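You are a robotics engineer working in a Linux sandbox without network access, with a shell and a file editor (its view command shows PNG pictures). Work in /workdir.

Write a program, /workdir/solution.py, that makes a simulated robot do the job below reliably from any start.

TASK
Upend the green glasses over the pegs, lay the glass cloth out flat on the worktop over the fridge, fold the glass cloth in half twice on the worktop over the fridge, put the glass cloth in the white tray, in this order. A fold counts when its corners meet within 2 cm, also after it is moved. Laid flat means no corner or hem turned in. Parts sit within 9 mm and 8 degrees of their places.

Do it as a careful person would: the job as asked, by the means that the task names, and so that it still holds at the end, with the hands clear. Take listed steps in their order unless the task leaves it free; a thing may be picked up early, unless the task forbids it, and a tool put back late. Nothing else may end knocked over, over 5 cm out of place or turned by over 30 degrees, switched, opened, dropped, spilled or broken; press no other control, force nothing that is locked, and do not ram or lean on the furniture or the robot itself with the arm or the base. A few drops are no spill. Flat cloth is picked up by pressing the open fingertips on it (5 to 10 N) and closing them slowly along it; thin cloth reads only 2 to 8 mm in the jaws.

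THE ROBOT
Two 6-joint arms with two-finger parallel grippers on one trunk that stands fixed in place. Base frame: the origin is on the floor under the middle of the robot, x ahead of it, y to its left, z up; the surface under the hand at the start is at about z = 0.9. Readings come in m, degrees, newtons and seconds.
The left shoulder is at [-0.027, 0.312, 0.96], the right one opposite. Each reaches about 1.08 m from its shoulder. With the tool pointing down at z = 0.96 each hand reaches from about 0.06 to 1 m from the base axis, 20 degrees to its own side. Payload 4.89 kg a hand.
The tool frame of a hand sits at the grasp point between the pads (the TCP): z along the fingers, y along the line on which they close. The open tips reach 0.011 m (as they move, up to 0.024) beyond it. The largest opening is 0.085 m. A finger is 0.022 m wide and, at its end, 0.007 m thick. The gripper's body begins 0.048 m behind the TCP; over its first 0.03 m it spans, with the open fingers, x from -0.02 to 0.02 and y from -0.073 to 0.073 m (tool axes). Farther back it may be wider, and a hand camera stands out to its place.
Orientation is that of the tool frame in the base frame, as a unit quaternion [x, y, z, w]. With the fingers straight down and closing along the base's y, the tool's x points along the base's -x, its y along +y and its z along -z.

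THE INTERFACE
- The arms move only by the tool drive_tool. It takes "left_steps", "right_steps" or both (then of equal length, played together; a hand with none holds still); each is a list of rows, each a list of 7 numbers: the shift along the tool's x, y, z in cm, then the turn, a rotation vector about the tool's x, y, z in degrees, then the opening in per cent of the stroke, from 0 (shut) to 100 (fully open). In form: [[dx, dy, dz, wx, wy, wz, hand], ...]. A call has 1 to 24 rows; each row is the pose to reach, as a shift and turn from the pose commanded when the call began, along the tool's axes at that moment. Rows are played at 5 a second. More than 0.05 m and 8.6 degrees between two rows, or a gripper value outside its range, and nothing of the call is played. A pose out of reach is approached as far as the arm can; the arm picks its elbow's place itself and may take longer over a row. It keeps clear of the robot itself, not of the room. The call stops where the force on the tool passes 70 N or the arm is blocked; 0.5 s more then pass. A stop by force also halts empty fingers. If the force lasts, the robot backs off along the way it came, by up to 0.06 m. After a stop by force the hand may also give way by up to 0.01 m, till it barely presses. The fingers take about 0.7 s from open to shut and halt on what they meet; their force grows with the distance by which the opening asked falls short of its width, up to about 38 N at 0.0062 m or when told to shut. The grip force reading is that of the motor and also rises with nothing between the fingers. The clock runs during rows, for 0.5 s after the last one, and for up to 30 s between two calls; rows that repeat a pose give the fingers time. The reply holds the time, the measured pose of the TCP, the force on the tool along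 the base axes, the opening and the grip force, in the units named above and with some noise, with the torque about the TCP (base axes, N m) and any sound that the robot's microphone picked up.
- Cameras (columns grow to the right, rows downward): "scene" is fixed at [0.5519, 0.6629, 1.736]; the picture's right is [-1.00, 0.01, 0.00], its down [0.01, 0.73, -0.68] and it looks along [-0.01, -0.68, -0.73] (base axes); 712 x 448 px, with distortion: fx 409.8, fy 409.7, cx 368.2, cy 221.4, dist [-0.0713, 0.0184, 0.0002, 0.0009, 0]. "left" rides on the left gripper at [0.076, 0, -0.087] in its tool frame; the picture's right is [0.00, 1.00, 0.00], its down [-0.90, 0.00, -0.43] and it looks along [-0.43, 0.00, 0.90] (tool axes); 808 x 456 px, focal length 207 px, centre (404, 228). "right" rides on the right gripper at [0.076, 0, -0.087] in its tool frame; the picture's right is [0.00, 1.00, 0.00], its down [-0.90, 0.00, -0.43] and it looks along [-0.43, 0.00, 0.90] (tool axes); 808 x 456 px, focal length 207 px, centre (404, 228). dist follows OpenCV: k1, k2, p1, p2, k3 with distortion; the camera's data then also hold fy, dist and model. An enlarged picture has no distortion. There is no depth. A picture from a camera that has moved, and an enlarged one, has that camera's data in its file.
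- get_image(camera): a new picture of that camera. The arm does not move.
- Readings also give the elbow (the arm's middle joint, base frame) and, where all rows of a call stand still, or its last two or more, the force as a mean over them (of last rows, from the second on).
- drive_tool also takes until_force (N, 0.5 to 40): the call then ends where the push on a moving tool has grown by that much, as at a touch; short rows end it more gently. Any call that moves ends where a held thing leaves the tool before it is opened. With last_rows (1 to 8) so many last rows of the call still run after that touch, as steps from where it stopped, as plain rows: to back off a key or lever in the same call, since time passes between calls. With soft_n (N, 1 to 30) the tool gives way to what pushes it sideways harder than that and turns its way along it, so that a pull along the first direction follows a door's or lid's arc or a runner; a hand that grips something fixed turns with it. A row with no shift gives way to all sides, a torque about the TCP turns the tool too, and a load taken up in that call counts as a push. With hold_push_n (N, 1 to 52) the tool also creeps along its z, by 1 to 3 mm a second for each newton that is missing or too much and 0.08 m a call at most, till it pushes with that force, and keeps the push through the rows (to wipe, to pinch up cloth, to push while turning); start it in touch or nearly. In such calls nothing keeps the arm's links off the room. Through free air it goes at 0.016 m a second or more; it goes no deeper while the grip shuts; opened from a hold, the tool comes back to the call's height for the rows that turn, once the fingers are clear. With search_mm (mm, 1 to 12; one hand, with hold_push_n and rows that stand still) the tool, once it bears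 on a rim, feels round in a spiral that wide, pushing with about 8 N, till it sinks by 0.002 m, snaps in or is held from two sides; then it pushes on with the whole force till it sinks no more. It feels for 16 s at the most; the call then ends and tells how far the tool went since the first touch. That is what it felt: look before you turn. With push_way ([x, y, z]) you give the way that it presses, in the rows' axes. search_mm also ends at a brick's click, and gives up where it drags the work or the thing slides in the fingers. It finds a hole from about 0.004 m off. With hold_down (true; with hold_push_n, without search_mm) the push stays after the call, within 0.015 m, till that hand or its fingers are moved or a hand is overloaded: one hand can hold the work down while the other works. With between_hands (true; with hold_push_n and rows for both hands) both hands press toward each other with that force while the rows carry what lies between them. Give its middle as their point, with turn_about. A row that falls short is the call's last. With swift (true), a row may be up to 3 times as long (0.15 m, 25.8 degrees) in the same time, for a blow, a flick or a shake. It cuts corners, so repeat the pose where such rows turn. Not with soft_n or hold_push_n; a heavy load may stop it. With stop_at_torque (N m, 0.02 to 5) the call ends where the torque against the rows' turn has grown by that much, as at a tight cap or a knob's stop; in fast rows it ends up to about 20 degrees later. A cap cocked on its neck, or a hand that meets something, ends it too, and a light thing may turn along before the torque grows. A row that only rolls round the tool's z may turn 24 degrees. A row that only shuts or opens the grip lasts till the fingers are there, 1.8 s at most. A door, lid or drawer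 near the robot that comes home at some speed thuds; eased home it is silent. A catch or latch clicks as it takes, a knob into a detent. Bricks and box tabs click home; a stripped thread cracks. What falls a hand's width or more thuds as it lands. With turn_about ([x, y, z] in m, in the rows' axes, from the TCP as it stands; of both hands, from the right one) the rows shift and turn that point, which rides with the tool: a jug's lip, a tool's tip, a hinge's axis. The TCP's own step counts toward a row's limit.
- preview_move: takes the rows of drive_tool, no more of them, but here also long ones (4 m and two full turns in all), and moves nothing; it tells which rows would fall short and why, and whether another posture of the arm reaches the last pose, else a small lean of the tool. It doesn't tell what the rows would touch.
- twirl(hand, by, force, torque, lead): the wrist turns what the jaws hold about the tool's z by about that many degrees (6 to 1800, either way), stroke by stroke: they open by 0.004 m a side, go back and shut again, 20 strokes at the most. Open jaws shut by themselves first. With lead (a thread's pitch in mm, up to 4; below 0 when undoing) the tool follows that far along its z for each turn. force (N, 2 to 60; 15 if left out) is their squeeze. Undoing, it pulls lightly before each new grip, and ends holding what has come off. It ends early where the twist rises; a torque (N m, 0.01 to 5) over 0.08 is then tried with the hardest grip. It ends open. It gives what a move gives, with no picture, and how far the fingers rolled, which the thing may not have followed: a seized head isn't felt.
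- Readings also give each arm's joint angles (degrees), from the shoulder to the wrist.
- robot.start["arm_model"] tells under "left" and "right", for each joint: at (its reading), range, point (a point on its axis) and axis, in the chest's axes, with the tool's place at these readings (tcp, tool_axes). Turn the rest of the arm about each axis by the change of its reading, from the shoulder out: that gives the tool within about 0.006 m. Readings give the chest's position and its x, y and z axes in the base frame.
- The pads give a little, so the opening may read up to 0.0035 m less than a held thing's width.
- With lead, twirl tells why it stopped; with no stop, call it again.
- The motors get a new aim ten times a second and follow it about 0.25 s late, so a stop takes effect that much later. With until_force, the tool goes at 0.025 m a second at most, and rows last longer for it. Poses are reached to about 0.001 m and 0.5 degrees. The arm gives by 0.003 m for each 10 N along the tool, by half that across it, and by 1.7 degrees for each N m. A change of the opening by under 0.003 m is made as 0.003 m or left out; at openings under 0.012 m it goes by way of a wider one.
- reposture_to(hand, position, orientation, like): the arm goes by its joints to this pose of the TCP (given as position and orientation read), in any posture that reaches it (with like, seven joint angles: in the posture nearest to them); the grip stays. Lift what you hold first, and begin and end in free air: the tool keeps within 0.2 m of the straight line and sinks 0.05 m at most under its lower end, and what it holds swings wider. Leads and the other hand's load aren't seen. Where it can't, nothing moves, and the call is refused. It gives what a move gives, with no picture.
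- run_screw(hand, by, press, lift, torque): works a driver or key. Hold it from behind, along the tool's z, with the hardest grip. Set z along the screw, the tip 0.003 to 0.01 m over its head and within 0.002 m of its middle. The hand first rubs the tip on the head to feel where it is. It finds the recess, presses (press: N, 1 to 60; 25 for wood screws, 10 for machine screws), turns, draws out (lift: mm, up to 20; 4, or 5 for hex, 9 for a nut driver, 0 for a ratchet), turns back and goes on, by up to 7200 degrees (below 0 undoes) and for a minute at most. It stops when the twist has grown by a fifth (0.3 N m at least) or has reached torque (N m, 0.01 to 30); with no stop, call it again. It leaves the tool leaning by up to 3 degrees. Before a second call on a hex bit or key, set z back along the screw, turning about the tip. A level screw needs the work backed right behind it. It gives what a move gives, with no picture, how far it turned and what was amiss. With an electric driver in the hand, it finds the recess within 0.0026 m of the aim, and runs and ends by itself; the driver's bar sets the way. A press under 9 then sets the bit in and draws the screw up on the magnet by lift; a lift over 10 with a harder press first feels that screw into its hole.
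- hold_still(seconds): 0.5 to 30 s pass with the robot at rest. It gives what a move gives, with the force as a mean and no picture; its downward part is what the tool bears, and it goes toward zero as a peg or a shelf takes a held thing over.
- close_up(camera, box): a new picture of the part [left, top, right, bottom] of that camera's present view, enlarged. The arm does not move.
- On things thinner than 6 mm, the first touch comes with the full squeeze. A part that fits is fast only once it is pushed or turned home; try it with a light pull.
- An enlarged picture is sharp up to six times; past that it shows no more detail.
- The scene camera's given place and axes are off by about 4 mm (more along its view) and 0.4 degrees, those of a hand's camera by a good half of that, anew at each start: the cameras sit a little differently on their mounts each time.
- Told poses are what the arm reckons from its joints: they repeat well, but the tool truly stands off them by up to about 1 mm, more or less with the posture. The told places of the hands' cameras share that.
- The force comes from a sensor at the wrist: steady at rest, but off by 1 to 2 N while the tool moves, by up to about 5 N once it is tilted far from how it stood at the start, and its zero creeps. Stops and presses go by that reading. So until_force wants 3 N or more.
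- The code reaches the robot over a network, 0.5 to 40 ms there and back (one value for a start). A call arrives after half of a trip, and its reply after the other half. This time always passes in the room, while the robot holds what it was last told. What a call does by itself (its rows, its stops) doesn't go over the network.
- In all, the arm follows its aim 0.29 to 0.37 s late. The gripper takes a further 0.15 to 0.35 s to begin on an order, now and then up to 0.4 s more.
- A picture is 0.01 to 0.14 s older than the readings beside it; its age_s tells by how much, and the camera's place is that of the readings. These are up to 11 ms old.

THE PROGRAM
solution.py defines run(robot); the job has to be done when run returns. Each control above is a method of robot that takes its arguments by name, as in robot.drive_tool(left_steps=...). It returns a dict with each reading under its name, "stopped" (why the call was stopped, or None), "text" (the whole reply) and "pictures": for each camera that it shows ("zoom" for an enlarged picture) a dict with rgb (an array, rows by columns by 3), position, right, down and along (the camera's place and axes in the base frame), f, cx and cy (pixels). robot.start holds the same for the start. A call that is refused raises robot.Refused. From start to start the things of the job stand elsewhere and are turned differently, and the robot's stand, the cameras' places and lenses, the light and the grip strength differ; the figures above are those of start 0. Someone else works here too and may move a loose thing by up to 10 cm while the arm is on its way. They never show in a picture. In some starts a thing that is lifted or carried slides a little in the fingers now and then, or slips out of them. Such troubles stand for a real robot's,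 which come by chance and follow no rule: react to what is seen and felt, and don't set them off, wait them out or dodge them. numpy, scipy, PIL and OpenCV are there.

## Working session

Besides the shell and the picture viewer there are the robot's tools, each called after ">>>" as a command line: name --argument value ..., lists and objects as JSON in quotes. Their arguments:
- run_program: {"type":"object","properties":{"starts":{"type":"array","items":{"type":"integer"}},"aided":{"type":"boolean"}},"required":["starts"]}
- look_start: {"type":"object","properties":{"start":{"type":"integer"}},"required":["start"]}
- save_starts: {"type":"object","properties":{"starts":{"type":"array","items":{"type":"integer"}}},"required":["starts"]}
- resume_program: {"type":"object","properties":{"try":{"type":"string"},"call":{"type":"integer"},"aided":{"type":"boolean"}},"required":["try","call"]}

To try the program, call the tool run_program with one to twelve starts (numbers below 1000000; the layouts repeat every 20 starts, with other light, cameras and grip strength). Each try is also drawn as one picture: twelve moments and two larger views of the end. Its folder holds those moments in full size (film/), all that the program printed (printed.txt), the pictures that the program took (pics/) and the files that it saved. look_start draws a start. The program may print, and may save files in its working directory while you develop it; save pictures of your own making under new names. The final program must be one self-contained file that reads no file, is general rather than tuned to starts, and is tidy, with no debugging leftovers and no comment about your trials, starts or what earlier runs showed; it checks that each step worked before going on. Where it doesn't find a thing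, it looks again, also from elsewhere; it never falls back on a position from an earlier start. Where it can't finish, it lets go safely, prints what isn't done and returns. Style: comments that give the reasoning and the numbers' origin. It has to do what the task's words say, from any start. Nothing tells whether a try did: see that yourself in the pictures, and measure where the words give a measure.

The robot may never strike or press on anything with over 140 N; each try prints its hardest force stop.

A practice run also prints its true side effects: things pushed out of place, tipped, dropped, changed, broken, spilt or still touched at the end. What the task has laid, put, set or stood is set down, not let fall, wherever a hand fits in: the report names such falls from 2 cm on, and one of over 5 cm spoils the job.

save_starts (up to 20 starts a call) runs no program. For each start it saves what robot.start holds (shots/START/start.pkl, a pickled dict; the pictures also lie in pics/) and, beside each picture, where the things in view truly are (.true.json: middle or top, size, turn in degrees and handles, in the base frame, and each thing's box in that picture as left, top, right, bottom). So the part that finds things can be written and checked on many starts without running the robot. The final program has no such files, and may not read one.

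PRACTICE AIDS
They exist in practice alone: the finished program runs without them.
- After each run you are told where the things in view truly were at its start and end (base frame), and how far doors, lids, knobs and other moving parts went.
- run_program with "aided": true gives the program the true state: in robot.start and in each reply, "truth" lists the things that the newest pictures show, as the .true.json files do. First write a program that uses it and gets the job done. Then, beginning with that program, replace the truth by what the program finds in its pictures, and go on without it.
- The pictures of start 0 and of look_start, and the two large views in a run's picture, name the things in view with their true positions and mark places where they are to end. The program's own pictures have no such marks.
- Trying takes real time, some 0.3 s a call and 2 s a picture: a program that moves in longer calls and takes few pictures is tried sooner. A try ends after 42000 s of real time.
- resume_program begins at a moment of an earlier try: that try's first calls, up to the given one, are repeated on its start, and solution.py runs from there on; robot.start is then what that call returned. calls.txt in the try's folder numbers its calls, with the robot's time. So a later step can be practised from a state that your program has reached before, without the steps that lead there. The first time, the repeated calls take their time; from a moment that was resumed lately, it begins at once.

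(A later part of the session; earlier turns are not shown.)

```bash
cd /workdir && cat src/a_core.py src/b_room.py
```

```text
import functools
import itertools
import math

import cv2
import numpy as np
from scipy import ndimage, optimize
from scipy.spatial.transform import Rotation

SIDES = ("left", "right")
X, Y, Z = np.eye(3)
STROKE = 0.085
RING = np.array([(math.cos(a), math.sin(a)) for a in np.radians(np.arange(0, 360, 10))])


class Trouble(Exception):
    """A step that did not work."""


def unit(v):
    v = np.asarray(v, float)
    return v / (np.linalg.norm(v) + 1e-12)


def norm(v):
    return float(np.linalg.norm(v))


def at(xy, z):
    return np.array([xy[0], xy[1], z], float)


def heading(degrees):
    return np.array([math.cos(math.radians(degrees)), math.sin(math.radians(degrees)), 0.0])


def bearing(v):
    return math.degrees(math.atan2(v[1], v[0]))


def wrapped(degrees):
    return (degrees + 180) % 360 - 180


def spin(axis, degrees):
    return Rotation.from_rotvec(unit(axis) * math.radians(degrees)).as_matrix()


def down(yaw=0.0, lean=0.0):
    """Tool axes with the fingers down, their tips leaning by `lean` toward the heading `yaw`.

    The jaws close level and across that heading; the camera is on the side away from it.
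    """
    return spin(Z, yaw) @ spin(Y, -lean) @ np.diag([-1.0, 1.0, -1.0])


def turned(R, v):
    return np.einsum("...ij,...j->...i", R, v)


class Pose:
    """A place p and axes R (columns x, y, z), or a stack of them."""

    def __init__(self, p, R):
        self.p, self.R = np.array(p, float), np.array(R, float)

    def __matmul__(self, other):
        return Pose(self.p + turned(self.R, other.p), self.R @ other.R)

    def __getitem__(self, index):
        return Pose(self.p[index], self.R[index])

    def inverse(self):
        return Pose(-self.R.T @ self.p, self.R.T)

    def shifted(self, by):
        return Pose(self.p + by, self.R)

    def back(self, by):
        return Pose(self.p - by * self.R[..., 2], self.R)

    def turn_to(self, other):
        return Rotation.from_matrix(np.swapaxes(self.R, -1, -2) @ other.R).as_rotvec()

    def toward(self, other, share):
        turn = Rotation.from_rotvec(self.turn_to(other) * share).as_matrix()
        return Pose(self.p + share * (other.p - self.p), self.R @ turn)


def stack(poses):
    return Pose([pose.p for pose in poses], [pose.R for pose in poses])


def tip(opening):
    """How far the fingertips reach beyond the TCP: they swing on 57 mm links, 11 mm open, 24 mm shut."""
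    return math.sqrt(0.057 ** 2 - (opening / 2 - 0.0055) ** 2) - 0.0324


def fingertips_at(place, R, opening=0.0):
    """The pose of the TCP that puts the middle between the fingertips there."""
    return Pose(place - tip(opening) * R[:, 2], R)


def hand_balls(opening):
    """Balls (x, y, z, radius; tool axes) that cover a hand, after its outline in the other hand's camera."""
    end, half = tip(opening), opening / 2
    balls = [(0, 0, z, 0.042) for z in (-0.125, -0.16, -0.2, -0.24, -0.27)]          # body and wrist
    balls += [(0.083, 0, -0.1, 0.022), (0.055, 0, -0.113, 0.012)]                     # camera on its stalk
    for s in (-1, 1):
        balls += [(x, s * (half + 0.0065), end - z, 0.0075) for x in (-0.0045, 0.0045)
                  for z in (0.006, 0.016, 0.026, 0.036)]                              # finger
        balls += [(x, s * (half + 0.003), end - 0.046, 0.01) for x in (-0.01, 0.01)]  # inner link
        knuckle, root = np.array([0, s * (half + 0.02), end - 0.05]), np.array([0, s * 0.06, end - 0.093])
        balls += [(*(knuckle + t * (root - knuckle)), 0.014) for t in (0, 0.33, 0.67, 1)]
        balls += [(0, s * 0.015, -0.068, 0.024), (0, s * 0.02, -0.09, 0.025)]         # palm
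        balls += [(-0.043, s * 0.006, -0.097, 0.019)]                                 # box at the back
    return np.array(balls)


class Arm:
    """Kinematics of one arm, from the model that the robot tells; all of it works on stacks."""

    def __init__(self, model, chest):
        self.used = [i for i, axis in enumerate(model["axis"]) if norm(axis) > 0.5]
        self.zero = np.radians(model["at"])[self.used]
        self.limits = np.radians(model["range"])[self.used]
        self.axes = np.array([unit(chest.R @ model["axis"][i]) for i in self.used])
        self.points = np.array([chest.p + chest.R @ model["point"][i] for i in self.used])
        tool_axes = Rotation.from_matrix(np.array(model["tool_axes"]).T).as_matrix()
        self.tool = chest @ Pose(model["tcp"], tool_axes)

    def forward(self, q):
        """The tool's pose, and each joint's point and axis, at the joint angles q (n by 6)."""
        link = Pose(np.zeros((len(q), 3)), np.tile(np.eye(3), (len(q), 1, 1)))
        points, axes = [], []
        for point, axis, angle in zip(self.points, self.axes, (q - self.zero).T):
            points.append(link.p + link.R @ point)
            axes.append(link.R @ axis)
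            R = link.R @ Rotation.from_rotvec(angle[:, None] * axis).as_matrix()
            link = Pose(points[-1] - R @ point, R)
        return link @ self.tool, np.stack(points, 1), np.stack(axes, 1)

    def solve(self, pose, q):
        """Joint angles for the poses, by Newton's method from the nearby angles q, and which are sound.

        Sound means reached, 8 degrees inside the joints' ranges, and 15 degrees off the straight
        elbow and the straight wrist, where the arm would have to whip round.
        """
        for _ in range(12):
            tool, points, axes = self.forward(q)
            error = np.c_[pose.p - tool.p, turned(tool.R, tool.turn_to(pose))]
            reached = np.abs(error).max(1) < 5e-4
            if reached.all():
                break
            Jt = np.concatenate([np.cross(axes, tool.p[:, None] - points), axes], 2)
            step = turned(Jt, np.linalg.solve(np.swapaxes(Jt, 1, 2) @ Jt + 1e-5 * np.eye(6), error[..., None])[..., 0])
            q = q + step * np.minimum(1.0, 0.4 / (np.abs(step).max(1, keepdims=True) + 1e-9))
        inside = np.minimum(q - self.limits[:, 0], self.limits[:, 1] - q).min(1) > math.radians(8)
        bent = (q[:, 2] > math.radians(15)) & (np.abs(np.sin(q[:, 4])) > math.sin(math.radians(15)))
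        return q, reached & inside & bent

    def balls(self, q, opening):
        """Middles (n by m by 3) and radii of balls that cover the hand, the wrist and the forearm."""
        tool, points, _ = self.forward(q)
        hand = hand_balls(opening)
        elbow, wrist, side_wrist = points[:, 2], points[:, 3], points[:, 4]
        arm = [elbow + t * (wrist - elbow) for t in (0, 0.33, 0.67, 1)] + [(wrist + side_wrist) / 2, side_wrist]
        middles = tool.p[:, None] + np.einsum("nij,mj->nmi", tool.R, hand[:, :3])
        return np.concatenate([middles, np.stack(arm, 1)], 1), np.r_[hand[:, 3], 0.075, 0.05, 0.05, 0.06, 0.055, 0.06]

    def trace(self, legs, q, opening, steps=6):
        """Follow straight legs from the angles q: whether each way is sound, its end angles and its balls."""
        count = len(legs[-1].p)
        q = np.tile(q, (count, 1)) if q.ndim == 1 else q
        here, sound, swept = self.forward(q)[0], np.ones(count, bool), []
        for goal in legs:
            for share in np.arange(1, steps + 1) / steps:
                q, good = self.solve(here.toward(goal, share), q)
                sound &= good
                swept.append(self.balls(q, opening))
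            here = goal
        return sound, q, (np.concatenate([m for m, _ in swept], 1), np.concatenate([r for _, r in swept]))


class Picture:
    """A picture with its camera: from the room to pixels and back."""

    def __init__(self, data):
        self.rgb = np.ascontiguousarray(data["rgb"])
        self.p = np.array(data["position"], float)
        self.R = np.array([unit(data[k]) for k in ("right", "down", "along")]).T
        self.K = np.array([[data["f"], 0, data["cx"]], [0, data.get("fy", data["f"]), data["cy"]], [0, 0, 1.0]])
        self.dist = np.array(data.get("dist", np.zeros(5)), float)
        self.hidden = np.zeros(self.rgb.shape[:2], bool)

    def tones(self):
        """Brightness, yellowness and redness as logarithms, so that shadows leave the last two alone."""
        red, green, blue = np.log(cv2.GaussianBlur(self.rgb.astype(np.float32), (0, 0), 0.8) + 4).transpose(2, 0, 1)
        return green, green - blue, red - green

    def hide(self, middles, radii):
        """Mark what lies behind these balls."""
        mask = self.hidden.astype(np.uint8)
        for middle, radius in zip(middles, radii):
            ray = middle - self.p
            side = unit(np.cross(ray, self.R[:, 0]))
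            rim = middle + radius * (RING[:, :1] * side + RING[:, 1:] * unit(np.cross(ray, side)))
            if ((rim - self.p) @ self.R[:, 2]).min() > 0.005:
                cv2.fillConvexPoly(mask, np.round(self.pixels(rim)).astype(np.int32), 1)
        self.hidden = mask > 0

    def pixels(self, points):
        c = (np.asarray(points, float) - self.p) @ self.R
        depth = np.maximum(c[..., 2], 1e-3)
        x, y = c[..., 0] / depth, c[..., 1] / depth
        if self.dist.any():
            k1, k2, p1, p2, k3 = self.dist[:5]
            r2 = np.minimum(x * x + y * y, 2.0)
            k = 1 + r2 * (k1 + r2 * (k2 + r2 * k3))
            x, y = x * k + 2 * p1 * x * y + p2 * (r2 + 2 * x * x), y * k + p1 * (r2 + 2 * y * y) + 2 * p2 * x * y
        return np.stack([x * self.K[0, 0] + self.K[0, 2], y * self.K[1, 1] + self.K[1, 2]], -1)

    def sample(self, image, xy, z):
        """A picture-sized image at a raster of places on the level z; NaN where they are not seen."""
        pixels = self.pixels(np.concatenate([xy, np.full(xy.shape[:2] + (1,), z)], -1)).astype(np.float32)
        image = np.where(self.hidden, np.nan, image).astype(np.float32)
        return cv2.remap(image, pixels[..., 0], pixels[..., 1], cv2.INTER_LINEAR, borderValue=np.nan)

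    def rays(self, pixels):
        flat = cv2.undistortPoints(np.asarray(pixels, float).reshape(-1, 1, 2), self.K, self.dist).reshape(-1, 2)
        return np.c_[flat, np.ones(len(flat))] @ self.R.T

    def on_level(self, pixels, z):
        rays = self.rays(pixels)
        return self.p + rays * ((z - self.p[2]) / rays[:, 2:])


class Body:
    """The robot's controls in terms of poses in the base frame."""

    def __init__(self, robot):
        self.robot = robot
        self.last = robot.start
        chest = Pose(robot.start["chest position"], np.array(robot.start["chest axes"]).T)
        self.arms = {s: Arm(robot.start["arm_model"][s], chest) for s in SIDES}
        self.aim = {s: self.pose(s) for s in SIDES}
        self.opening = {s: min(STROKE, self.width(s)) for s in SIDES}

    def pose(self, side):
        return Pose(self.last[side + "_position"], Rotation.from_quat(self.last[side + "_orientation"]).as_matrix())

    def fingertips(self, side):
        return self.pose(side).back(-tip(min(STROKE, self.width(side)))).p

    def joints(self, side):
        return np.radians(self.last[side + "_joint angles"])[self.arms[side].used]

    def width(self, side):
        return self.last[side + "_width"]

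    def force(self, side):
        return np.array(self.last[side + "_contact_force"])

    def note(self, reply):
        self.last = {**self.last, **reply}
        return reply

    def play(self, tracks, **options):
        """Play rows of (pose, opening) for one or both hands; tells why it stopped, or None."""
        count = max(len(t) for t in tracks.values())
        for first in range(0, count, 24):
            rows, ends = {}, {}
            for side, track in tracks.items():
                origin = self.aim[side]
                part = [track[min(i, len(track) - 1)] for i in range(first, min(first + 24, count))]
                rows[side + "_steps"] = [
                    [*map(float, 100 * origin.R.T @ (pose.p - origin.p)), *map(float, np.degrees(origin.turn_to(pose))),
                     float(np.clip(100 * opening / STROKE, 0, 100))] for pose, opening in part]
                ends[side] = part[-1]
            reply = self.note(self.robot.drive_tool(**rows, **options))
            stopped = reply["stopped"]
            for side, (pose, opening) in ends.items():
                now = self.pose(side)
                # A loaded arm gives by a few millimetres; more than this means that it fell short.
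                short = norm(now.p - pose.p) > 0.012 or norm(now.turn_to(pose)) > math.radians(4)
                if short and not options:
                    stopped = stopped or "the %s hand fell short" % side
                self.opening[side] = opening
                self.aim[side] = now if stopped or options else pose
            if stopped:
                return stopped
        return None

    def tracks(self, ways, step=0.04, turn=7.5, settle=1):
        """Rows along straight legs through the given poses, the hands keeping pace leg by leg."""
        tracks = {s: [] for s in ways}
        here = {s: self.aim[s] for s in ways}
        for leg in range(max(len(w) for w in ways.values())):
            goal = {s: w[min(leg, len(w) - 1)] for s, w in ways.items()}
            n = max(max(norm(goal[s].p - here[s].p) / step, math.degrees(norm(here[s].turn_to(goal[s]))) / turn)
                    for s in ways)
            n = max(1, math.ceil(n))
            for s in ways:
                tracks[s] += [(here[s].toward(goal[s], (i + 1) / n), self.opening[s]) for i in range(n)]
            here = goal
        return {s: t + t[-1:] * settle for s, t in tracks.items()}

    def move(self, step=0.04, turn=7.5, **ways):
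        ways = {s: w if isinstance(w, list) else [w] for s, w in ways.items()}
        return self.play(self.tracks(ways, step, turn))

    def go(self, step=0.04, turn=7.5, **ways):
        """A move that has to run to its end."""
        stopped = self.move(step, turn, **ways)
        if stopped:
            raise Trouble(stopped)

    def room(self, ways, opening, posts):
        """The least gap between the arms, and from them to the walls and posts, on these ways; -1 if out of reach."""
        count, swept = max(map(len, ways.values())), []
        for side in SIDES:
            way = ways.get(side, [self.aim[side]])
            legs = [stack([way[min(i, len(way) - 1)]]) for i in range(count)]
            sound, _, (middles, radii) = self.arms[side].trace(legs, self.joints(side), opening, steps=4)
            if not sound[0]:
                return -1.0
            swept.append((middles.reshape(4 * count, -1, 3), radii.reshape(4 * count, -1)))
        (left, left_radii), (right, right_radii) = swept
        between = np.linalg.norm(left[:, :, None] - right[:, None], axis=-1) - left_radii[..., None] - right_radii[:, None]
        return min([between.min()] + [wall_gap(balls).min() for balls in swept]
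                   + [post_gap(balls, np.array(post), post[2]).min() for balls in swept for post in posts])

    def jaws(self, rows=3, **openings):
        return self.play({s: [(self.aim[s], w)] * rows for s, w in openings.items()})

    def look(self, side, box=None):
        """A picture from a hand's camera, enlarged if a box is given, with that hand masked out."""
        if box is None:
            data = self.note(self.robot.get_image(camera=side))["pictures"][side]
        else:
            data = self.note(self.robot.close_up(camera=side, box=[int(v) for v in box]))["pictures"]["zoom"]
        picture = Picture(data)
        if side in SIDES:
            hand, balls = self.pose(side), hand_balls(min(STROKE, self.width(side)))
            picture.hide(hand.p + balls[:, :3] @ hand.R.T, balls[:, 3] + 0.003)
        return picture
# The fixed kitchen, measured in the hand cameras' pictures.
TABLE = 0.9
FRONT_EDGE, BACK_WALL, SIDE_WALL = 0.30, 1.08, -0.60

# The things' sizes, measured the same way.
GLASS_RADIUS, RIM_RADIUS, GLASS_HEIGHT = 0.024, 0.0232, 0.14
BOARD_TOP, PEG_TOP, TRAY_TOP = TABLE + 0.016, TABLE + 0.095, TABLE + 0.03
BOARD, TRAY = (0.36, 0.08, BOARD_TOP, TABLE), (0.265, 0.2, TRAY_TOP, TABLE + 0.007)
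PEG_STEPS = 0.07 * np.arange(-2, 3)

# 17 mm below a glass's end the pads lie on it in full and the links above them still clear it.
GRIP_DEPTH = 0.017
# At this height a held glass clears the glasses on the pegs by 2 cm.
CARRY = BOARD_TOP + 2 * GLASS_HEIGHT - GRIP_DEPTH + 0.02
HUB = np.array([0.55, -0.15, CARRY])
TAKE_OPENING, LEAVE_OPENING = 0.074, 0.06


def wall_gap(balls):
    """For each way, the least gap between its balls and the two walls."""
    middles, radii = balls
    return (np.minimum(middles[..., 1] - SIDE_WALL, BACK_WALL - middles[..., 0]) - radii).min(-1)


def post_gap(balls, xy, top, radius=GLASS_RADIUS):
    """For each way, the least gap between its balls and an upright cylinder on the worktop."""
    middles, radii = balls
    aside = np.maximum(np.linalg.norm(middles[..., :2] - xy[:2], axis=-1) - radius, 0)
    return (np.hypot(aside, np.maximum(middles[..., 2] - top, 0)) - radii).min(-1)


LEANS = 0, 15, 25, 35, 43, 50


class Approaches:
    """All the ways in which the right hand can come down on the top end of an upright glass."""

    def __init__(self, arm, hub_joints, xy, top, opening, leans):
        self.angles = np.array([(yaw, lean) for lean in leans for yaw in range(-150, 151, 10)], float)
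        hubs = stack([Pose(HUB, down(0, lean)) for _, lean in self.angles])
        over = stack([Pose(at(xy, CARRY), down(*angles)) for angles in self.angles])
        on = over.shifted((top - GRIP_DEPTH - CARRY) * Z)
        sound, q, swept = arm.trace([hubs, over, on], hub_joints, opening, steps=3)
        self.balls = arm.balls(q, opening)
        self.room = np.where(sound, wall_gap(swept), -1.0)
        self.gaps = {}

    def best(self, posts):
        """(merit, gap, yaw, lean) of the best way among the posts (x, y, top)."""
        for post in posts:
            if post not in self.gaps:
                self.gaps[post] = post_gap(self.balls, np.array(post), post[2])
        gap = np.min([self.room] + [self.gaps[post] for post in posts], axis=0)
        # A gap of 3 cm is ample; among ample ways the least twisted one wins.
        merit = -np.exp(-np.clip(gap, -0.1, 0.03) / 0.008) - np.abs(self.angles) @ [2e-4, 4e-4]
        i = int(np.argmax(merit))
        return merit[i], gap[i], *self.angles[i]


def plan_order(takes, puts, standing, pegs, others):
    """Which glass to take next and which peg to put it on, so that all later steps keep room too.

    takes and puts hold the Approaches for the posts in standing and pegs; others are there throughout.
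    """
    @functools.cache
    def search(glasses, free):
        if not glasses or not free:
            return 0.0, None
        filled = [pegs[j] for j in range(len(pegs)) if j not in free] + others
        options = []
        for i in glasses:
            posts = [standing[k] for k in glasses - {i}] + filled
            take = takes[i].best(posts)[0]
            options += [(take + puts[j].best(posts)[0] + search(glasses - {i}, free - {j})[0], (i, j)) for j in free]
        return max(options)

    return search(frozenset(range(len(standing))), frozenset(range(len(pegs))))[1]
```

```bash
cd /workdir && cat src/e_cloth.py
```

```text
# The cloth, measured flat; and where it is worked on: on the worktop over the fridge (x 0.32 to 0.82,
# y -0.24 to 0.36), as far from the peg board's side as the reach of both hands allows.
CLOTH_LENGTH, CLOTH_WIDTH = 0.44, 0.32
SPREAD_Y, FOLD_X, FOLD_Y = 0.09, 0.36, -0.04
WORKTOP = Map((FRONT_EDGE + 0.005, 0.82), (-0.58, 0.39))
LOOKOUTS = {"left": Pose([0.55, 0.21, 1.24], down()), "right": Pose([0.54, -0.14, 1.23], down())}

# Two ways to take a corner, as (the hand's turn against the diagonal, depth along it, opening).
# Closed across the diagonal, the jaws fold it into a little fin and take all its layers; the tip stays
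# at the fingers' edge, where it can be placed. Closed along it, they roll it in and leave both hems flat.
FIN, ROLL, PINCH_PUSH = (0, 0.024, 0.064), (90, 0.014, 0.044), 7
SPREAD_GRIP = [ROLL]  # dev
# Once let go and smoothed, the tip lies this far from where the fingers stood.
FIN_REACH = 0.021
# Empty jaws read 0, one thickness of cloth 1.5 mm or more.
HOLDS_CLOTH = 0.0008


class Hem:
    """Two hands that hold the ends of an edge and move as one.

    `line` is the heading from the right hand to the left one, `twists` are the hands' yaws against it.
    """

    def __init__(self, grips, twists, leans=None):
        across = grips["left"] - grips["right"]
        self.middle, self.half = (grips["left"] + grips["right"]) / 2, norm(across) / 2
        self.line = 90 + wrapped(bearing(across) - 90)
        self.twists, self.leans = twists, leans or dict.fromkeys(SIDES, 0.0)

    def poses(self, middle, height, line=90.0, tilt=0.0, half=None):
        """Both hands, with their fingertips this high over the worktop; `tilt` leans them forward for reach."""
        return {side: fingertips_at(at(middle, TABLE + height) + sign * (half or self.half) * heading(line),
                                    spin(Y, -tilt) @ down(line + self.twists[side], self.leans[side]))
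                for side, sign in zip(SIDES, (1, -1))}


def by_side(stations):
    return {side: [station[side] for station in stations] for side in SIDES}


class ClothWork:
    """Spreads the cloth, folds it twice and lays it in the tray."""

    def __init__(self, body, tray, posts):
        self.body, self.tray, self.posts, self.last_held = body, tray, posts, []

    # Looking

    def withdraw(self):
        """Both hands to their lookouts, each turning the way round that leaves the most room."""
        body, options = self.body, []
        for turns in itertools.product((0, 180), repeat=2):
            ways = {}
            for side, turn in zip(SIDES, turns):
                raised = body.aim[side].shifted(max(0.0, TABLE + 0.14 - body.aim[side].p[2]) * Z)
                halfway = raised.toward(LOOKOUTS[side], 0.5)
                ways[side] = [raised, Pose(halfway.p, spin(Z, turn) @ halfway.R), LOOKOUTS[side]]
            options.append((min(body.room(ways, 0.03, self.posts), 0.01) - sum(turns) * 1e-5, len(options), ways))
        body.opening.update(left=0.0, right=0.0)
        body.go(**max(options)[2])

    def survey(self):
        """Look at the worktop with both hands' cameras."""
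        body = self.body
        self.withdraw()
        pictures = [body.look(side, [174, 10, 634, 270]) for side in SIDES]
        outline = pale_outline(pictures, WORKTOP, self.tray.covers(WORKTOP.xy, 0.035))
        if outline is None:
            raise Trouble("the cloth is not in sight")
        sheet = Sheet(outline, pictures)
        dev_sheet(body, sheet)  # dev
        return sheet

    def sharpened(self, corner, pictures, reach):
        """The corner with its tip as near pictures show it, or None if it is not within reach of its old place."""
        area = Map.around(corner.p + 0.02 * corner.inward, reach + 0.05)
        outline = pale_outline(pictures, area, self.tray.covers(area.xy, 0.012))
        if outline is None:
            return None
        seen = outline[np.argmin(outline @ corner.inward)]
        print("   tip", mm(corner.p), mm(seen))  # dev
        return corner.moved(seen) if norm(seen - corner.p) < reach else None

    # Gripping

    @staticmethod
    def approach(corner, yaw, grip):
        """Two places to look at a corner from, and the place where the fingers come down on it."""
        _, depth, opening = grip
        return [fingertips_at(at(corner.p + inside * corner.inward, TABLE + height), down(yaw), opening)
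                for inside, height in ((depth + 0.02, 0.14), (depth + 0.006, 0.085), (depth, 0.025), (depth, 0.006))]

    def pinch(self, corners, yaws, grip):
        """Look at the corners from close by, then press the open fingers down and close them slowly."""
        body, pictures, opening = self.body, {side: [] for side in corners}, grip[2]
        body.opening.update(dict.fromkeys(corners, opening))
        for station in (0, 1):
            body.go(**{side: self.approach(corner, yaws[side], grip)[station] for side, corner in corners.items()})
            for side in corners:
                pictures[side].insert(0, body.look(side))
        corners = {side: self.sharpened(corner, pictures[side], 0.025) for side, corner in corners.items()}
        if None in corners.values():
            raise Trouble("a corner of the cloth is not where it was")
        body.go(**{side: self.approach(corner, yaws[side], grip)[2:] for side, corner in corners.items()})
        self.work_jaws(corners, [opening] * 4 + [*np.arange(opening - 0.006, 0.011, -0.006), 0, 0], PINCH_PUSH)
        dev(body, "pinched")  # dev
        self.check_hold(corners)

    def work_jaws(self, sides, openings, push=None):
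        """Move the jaws while the fingertips stay at their height, or keep pressing with `push`."""
        body = self.body
        tracks = {side: [(body.aim[side].back(tip(opening) - tip(body.opening[side])), opening) for opening in openings]
                  for side in sides}
        stopped = body.play(tracks, **({"hold_push_n": push} if push else {}))
        if stopped:
            raise Trouble(stopped)

    def check_hold(self, sides=SIDES):
        if not all(HOLDS_CLOTH < self.body.width(side) < 0.025 for side in sides):
            raise Trouble("the cloth is not in the fingers")

    def carry(self, stations, step=0.03):
        self.body.go(step=step, **by_side(stations))
        self.check_hold()

    def stretch(self, hem, middle, height, longest):
        """Part the hands till the edge pulls; ease it by the 4 mm that each hand runs on after that."""
        body = self.body
        body.play(body.tracks(by_side([hem.poses(middle, height, half=longest / 2)]), 0.003), until_force=3)
        self.check_hold()
        hem.half = norm(body.fingertips("left") - body.fingertips("right")) / 2 - 0.004
        print("   span", round(2 * hem.half, 3), body.force("left"), body.force("right"))  # dev

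    def let_go(self, opening=0.045):
        self.work_jaws(SIDES, np.linspace(0.012, opening, 5))
        self.body.go(step=0.025, **{side: self.body.aim[side].shifted(0.05 * Z) for side in SIDES})

    def smooth(self, places, yaws, height):
        """Spread the fins again: press lightly and open across them, which pulls the cloth neither way."""
        body = self.body
        body.opening.update(dict.fromkeys(places, 0.012))
        body.go(**{side: [fingertips_at(at(place, TABLE + up), down(yaws[side]), 0.012) for up in (0.065, 0.055, height)]
                   for side, place in places.items()})
        self.work_jaws(places, [0.012] * 4 + [*np.linspace(0.012, 0.056, 7)], 4)
        body.go(**{side: body.aim[side].shifted(0.06 * Z) for side in places})

    # Laying out flat

    def slide(self, sheet):
        """Press on the heap and draw it toward the worktop's middle: the corners that trail behind come open.

        Beyond about 0.24 m, half the cloth's diagonal, they would be drawn together again.
        """
        body, way = self.body, unit(np.array([0.49, 0.04]) - sheet.middle)
        start = sheet.middle - 0.03 * way
        R = down(90 + wrapped(2 * (bearing(way) - 90)) / 2)
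        body.opening["right"] = STROKE
        body.go(left=Pose([0.45, 0.42, 1.22], down()),
                right=[fingertips_at(at(start, TABLE + up), R, STROKE) for up in (0.17, 0.025)])
        lengths = [0] * 7 + [*np.linspace(0.02, 0.24, 12), 0.24]
        body.play({"right": [(body.aim["right"].shifted(length * at(way, 0)), STROKE) for length in lengths]}, hold_push_n=3)

    def plan_hold(self, pairs, grip, hanging):
        """Of the ways to take a pair of corners and lift them to `hanging`, the best one that has room.

        pairs holds (merit, a, b), where a's first edge leads to b; `hanging(a, left_holds_a)` gives the
        place and height to lift to and a further merit, or None if that choice of hands will not do.
        """
        options = []
        for (merit, a, b), left_holds_a in itertools.product(pairs, (True, False)):
            goal = hanging(a, left_holds_a)
            for flips in itertools.product((0, 180), repeat=2) if goal else ():
                # With its camera outside the corner a hand sees the tip best.
                options.append((merit + goal[2] - sum(flips) / 900, a, b, left_holds_a, flips, goal))
        for _, a, b, left_holds_a, flips, (middle, height, _) in sorted(options, key=lambda option: -option[0]):
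            corners = dict(zip(SIDES, (a, b) if left_holds_a else (b, a)))
            yaws = {side: wrapped(corners[side].heading + grip[0] + flip) for side, flip in zip(SIDES, flips)}
            hem = Hem({side: corner.p + grip[1] * corner.inward for side, corner in corners.items()}, {})
            if abs(hem.line - 90) > 120 or hem.half < 0.09:
                continue
            for side, corner, back in zip(SIDES, corners.values(), (180, 0)):
                hem.twists[side] = yaws[side] - hem.line - wrapped(corner.edge(corner is a) + back - hem.line)
            rise = [hem.poses(hem.middle + share * (middle - hem.middle), up, hem.line + turn * (90 - hem.line))
                    for share, up, turn in ((0, 0.06, 0), (0.5, 0.45 * height, 0.1), (0.8, 0.72 * height, 0.55), (1, height, 1))]
            ways = {side: self.approach(corners[side], yaws[side], grip)[::3] + by_side(rise)[side] for side in SIDES}
            room = self.body.room(ways, grip[2], self.posts)
            if room > 0.012:
                print("   option", left_holds_a, flips, round(hem.line), round(room, 3))  # dev
                return corners, yaws, hem, rise, left_holds_a
        return None

    def spread(self, sheet):
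        """Hang the cloth from two neighbouring corners and draw it down over the worktop. False if no two will do."""
        body, pairs, grip = self.body, [], SPREAD_GRIP[0]
        for a, b in itertools.permutations(sheet.corners, 2):
            way = unit(b.p - a.p)
            facing = heading(a.edge(True))[:2] @ way - heading(b.edge(False))[:2] @ way
            # Neighbours are mirror images of each other. A long edge leaves less to hang, and what
            # is still amiss lies along the edge that was not held last.
            if facing + 2 * (a.long_first != b.long_first) > 1.5 and min(a.free, b.free) > 0.03:
                again = sum(norm(corner.p - place) < 0.06 for corner in (a, b) for place in self.last_held)
                pairs.append((facing + a.long_first + 40 * min(a.free, b.free, 0.06) - 0.7 * again, a, b))
        plan = self.plan_hold(pairs, grip, lambda a, left_holds_a: (
            np.array([0.5, SPREAD_Y]), 0.36, -1.0 * (left_holds_a and not a.long_first)))
        if plan is None:
            return False
        corners, yaws, hem, rise, toward_robot = plan
        self.pinch(corners, yaws, grip)
        self.carry(rise)
        self.stretch(hem, (0.5, SPREAD_Y), 0.36, 0.56)
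        dev(body, "hang")  # dev
        # The span tells which edge is held. A hem that lands curled under stays so, for cloth clings to
        # cloth; so it is first drawn along while it barely touches, and then laid down at 45 degrees.
        if 2 * hem.half < 0.34:
            toward_robot, y, stations = False, 0.13, ((0.28, 0.45, 0), (0.39, 0.37, 0), (0.72, 0.05, 8), (0.77, 0.007, 0))
        elif toward_robot:
            y, stations = SPREAD_Y, ((0.76, 0.32, 20), (0.63, 0.24, 10), (0.415, 0.05, 0), (0.36, 0.007, 0))
        else:
            y, stations = SPREAD_Y, ((0.29, 0.32, 0), (0.42, 0.24, 0), (0.635, 0.05, 0), (0.69, 0.007, 0))
        self.carry([hem.poses((x, y), height, tilt=tilt) for x, height, tilt in stations])
        dev(body, "laid")  # dev
        places = {side: body.fingertips(side)[:2] for side in SIDES}
        self.last_held = list(places.values())
        if grip is FIN:
            self.let_go()
            self.smooth(places, {side: 90 + hem.twists[side] for side in SIDES}, 0.007)
            return True
        # The inner finger unrolls each corner on its way out along the diagonal.
        body.jaws(left=0.03, right=0.03)
        outs = {side: np.array([-0.026 if toward_robot else 0.026, sign * 0.026, -0.003]) for side, sign in zip(SIDES, (1, -1))}
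        body.go(step=0.01, **{side: body.aim[side].shifted(outs[side]) for side in SIDES})
        return True

    def draw_out(self, sheet):
        """Lift the cloth by one corner, or by its outermost point, and draw it across the worktop to bare others."""
        body = self.body
        rim = sheet.outline[np.argsort(-np.linalg.norm(sheet.outline - sheet.middle, axis=1))[::60]]
        for corner in sorted(sheet.corners, key=lambda corner: -corner.free) + [Corner(p, bearing(sheet.middle - p)) for p in rim]:
            for (side, sign), flip in itertools.product(zip(SIDES, (1, -1)), (0, 180)):
                yaw, other = wrapped(corner.heading + flip), SIDES[sign > 0]
                end_yaw = wrapped(flip - 90 * sign)
                way = [fingertips_at(at(xy, TABLE + height), down(turn)) for xy, height, turn in (
                    (corner.p, 0.15, yaw), ((0.5, 0.04 - 0.1 * sign), 0.36, end_yaw), ((0.5, 0.04 + 0.26 * sign), 0.007, end_yaw))]
                aside = Pose([0.45, -0.45 * sign, 1.22], down())
                if body.room({side: self.approach(corner, yaw, FIN)[::3] + way, other: [aside]}, FIN[2], self.posts) > 0.012:
                    body.go(**{other: aside})
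                    self.pinch({side: corner}, {side: yaw}, FIN)
                    body.go(**{side: way})
                    self.work_jaws([side], np.linspace(0.012, 0.045, 5))
                    return
        raise Trouble("the cloth is out of reach")

    def put_down(self):
        """After a mishap: lower whatever the hands still hold to the worktop, and let go."""
        body = self.body
        body.note(body.robot.hold_still(seconds=0.5))
        holding = [side for side in SIDES if HOLDS_CLOTH < body.width(side) < 0.025 and body.opening[side] == 0]
        if holding:
            middle = np.mean([body.fingertips(side) for side in holding], 0)
            shift = at(np.clip(middle[:2] + (0.0, 0.2), (0.45, -0.05), (0.6, 0.2)), TABLE + 0.012) - middle
            body.move(**{side: body.aim[side].shifted(shift * (1, 1, side in holding)) for side in SIDES})
            body.jaws(**dict.fromkeys(holding, 0.04))

    def lay_flat(self):
        for _ in range(7):
            sheet = self.survey()
            if sheet.is_flat():
                return sheet
            try:
                if sheet.middle[1] < -0.2:
                    self.slide(sheet)
                elif not self.spread(sheet):
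                    self.draw_out(sheet)
            except Trouble as trouble:
                print("   mishap", trouble)  # dev
                self.put_down()
        raise Trouble("the cloth does not come flat")

    # Folding

    def fold(self, hem, length, out, goal, height, guides):
        """Fold the hanging cloth without turning the held corners over.

        Its lower half is laid away from `goal`, against the heading `out`; then the hands come back over
        it and set their corners on those that lie there, as the hands' cameras show them.
        """
        body, line = self.body, 90 if abs(out) == 180 else 180
        forward, drop = heading(out)[:2], length - 0.02
        self.carry([hem.poses(goal + 0.04 * forward, drop + 0.03, line)])
        dev(body, "hang")  # dev
        self.carry([hem.poses(goal - 0.03 * forward, drop - 0.03, line),
                    hem.poses(goal - (length / 2 + 0.035) * forward, drop - length / 2 - 0.015, line)], 0.025)
        dev(body, "laid")  # dev
        lying = {side: Corner(goal + sign * (hem.half + 0.012) * heading(line)[:2], out + 180 + sign * 45)
                 for side, sign in zip(SIDES, (1, -1))}
        pictures = {side: [] for side in SIDES}

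        def over(back, up):
            ends = {side: corner.p + FIN_REACH * corner.inward for side, corner in lying.items()}
            across = ends["left"] - ends["right"]
            half = min(hem.half, norm(across) / 2)
            middle = np.mean([ends[side] - sign * half * unit(across) for side, sign in zip(SIDES, (1, -1)) if side in guides], 0)
            return hem.poses(middle - back * forward, up, line + wrapped(bearing(across) - line), half=half)

        # On the way back the upper half gets 2 cm of slack, which the crease's round takes up.
        for reach, stations in ((0.07, ((length / 2 - 0.03, length / 2 - 0.01), (0.045, 0.065))),
                                (0.035, ((0.012, 0.032),)), (0.02, ((0.002, 0.02), (0, height)))):
            for side in SIDES:
                pictures[side].insert(0, body.look(side))
                lying[side] = self.sharpened(lying[side], pictures[side][:1], reach) or lying[side]
            self.carry([over(*station) for station in stations], 0.02)
            dev(body, "back")  # dev
        dev(body, "down", SIDES)  # dev
        self.let_go()
        dev(body, "released")  # dev
        return {side: corner.p + 0.022 * corner.inward for side, corner in lying.items()}

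    def fold_once(self, sheet):
        """Short edge on short edge, with the corners toward the robot."""
        ends = sheet.ends
        pairs = [(0.0, ends[i], ends[(i + 1) % 4]) for i in np.argsort(sheet.sides)[:2]]
        hanging = np.array([FOLD_X + 0.06, FOLD_Y])
        plan = self.plan_hold(pairs, FIN, lambda a, left_holds_a: (hanging, CLOTH_LENGTH, a.p[1]) if left_holds_a else None)
        if plan is None:
            raise Trouble("the cloth's corners are out of reach")
        corners, yaws, hem, rise, _ = plan
        self.pinch(corners, yaws, FIN)
        self.carry(rise)
        self.stretch(hem, hanging, CLOTH_LENGTH, CLOTH_WIDTH + 0.02)
        places = self.fold(hem, CLOTH_LENGTH, 180, np.array([FOLD_X, FOLD_Y]), 0.008, SIDES)
        self.smooth(places, {side: 90 + hem.twists[side] for side in SIDES}, 0.01)

    def take_left_end(self, sheet, depth):
        """Take the folded cloth's left edge: its loose corners with the left hand, its crease with the right.

        The hands are only 0.19 m apart, so the left one grips first and then leans out of the way.
        """
        body, near, far = self.body, sheet.ends[0], sheet.ends[3]
        yaws = {"left": near.heading, "right": wrapped(far.heading + 180)}
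        body.go(right=Pose([0.6, -0.25, 1.22], down(45)))
        self.pinch({"left": near}, yaws, (0, depth, 0.07))
        body.go(left=fingertips_at(body.fingertips("left") + 0.008 * Z, down(yaws["left"], 22)))
        self.pinch({"right": far}, yaws, (0, depth, 0.07))
        line = 180 + sheet.yaw
        return Hem({side: body.fingertips(side)[:2] for side in SIDES},
                   {side: yaws[side] - line for side in SIDES}, {"left": 22.0, "right": 0.0})

    def fold_again(self, sheet):
        hem, goal = self.take_left_end(sheet, 0.026), np.array([FOLD_X + CLOTH_LENGTH / 4, -0.01])
        self.carry([hem.poses(hem.middle, 0.04, hem.line), hem.poses(goal, 0.2, 180), hem.poses(goal, CLOTH_WIDTH, 180)])
        places = self.fold(hem, CLOTH_WIDTH, 90, goal, 0.013, ["left"])
        self.body.go(right=[self.body.aim["right"].shifted(0.1 * Z), Pose([0.6, -0.25, 1.22], down(45))])
        self.smooth({"left": places["left"]}, {"left": -45}, 0.015)

    # Into the tray

    def put_in_tray(self, sheet):
        """Carry the packet by its open edge, so that its corners stay together, and lay it in from the wall's side.

        The wall is 0.12 m from the tray's middle, so both hands lean away from it.
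        """
        body, tray = self.body, self.tray
        hem = self.take_left_end(sheet, 0.032)
        along, across = heading(tray.yaw), heading(tray.yaw + 90)

        def hands(middle, height, left_lean, right_lean):
            axes = {"left": spin(np.cross(heading(-80), Z), left_lean) @ down(-60),
                    "right": spin(np.cross(heading(-125), Z), right_lean) @ down(60)}
            return {side: fingertips_at(at(middle, TABLE + height) - sign * hem.half * along, axes[side])
                    for side, sign in zip(SIDES, (1, -1))}

        def over(aside, *rest):
            return hands(at(tray.middle, 0) + aside * across, *rest)

        self.carry([hem.poses(hem.middle, 0.04, hem.line), hem.poses(hem.middle - (0, 0.08), 0.2, hem.line)])
        dev(body, "hanging")  # dev
        self.carry([over(0.28, 0.21, 30, 20), over(-0.082, 0.21, 55, 55)])
        dev(body, "over")  # dev
        self.carry([over(-0.082, 0.16, 55, 55), over(0.02, 0.06, 35, 42), over(0.062, 0.018, 28, 35)], 0.02)
        dev(body, "laid")  # dev
        body.jaws(left=0.024, right=0.024)
        body.go(step=0.02, **{side: body.aim[side].back(0.1) for side in SIDES})
        body.go(left=[body.aim["left"].shifted([0, 0.2, 0.1]), Pose([0.45, 0.15, 1.2], down())])
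        body.go(right=[Pose([0.55, -0.3, 1.2], down(60)), Pose([0.5, -0.4, 1.2], down())])
        body.look("right", [204, 20, 604, 245])  # dev
        dev(body, "end")  # dev
```

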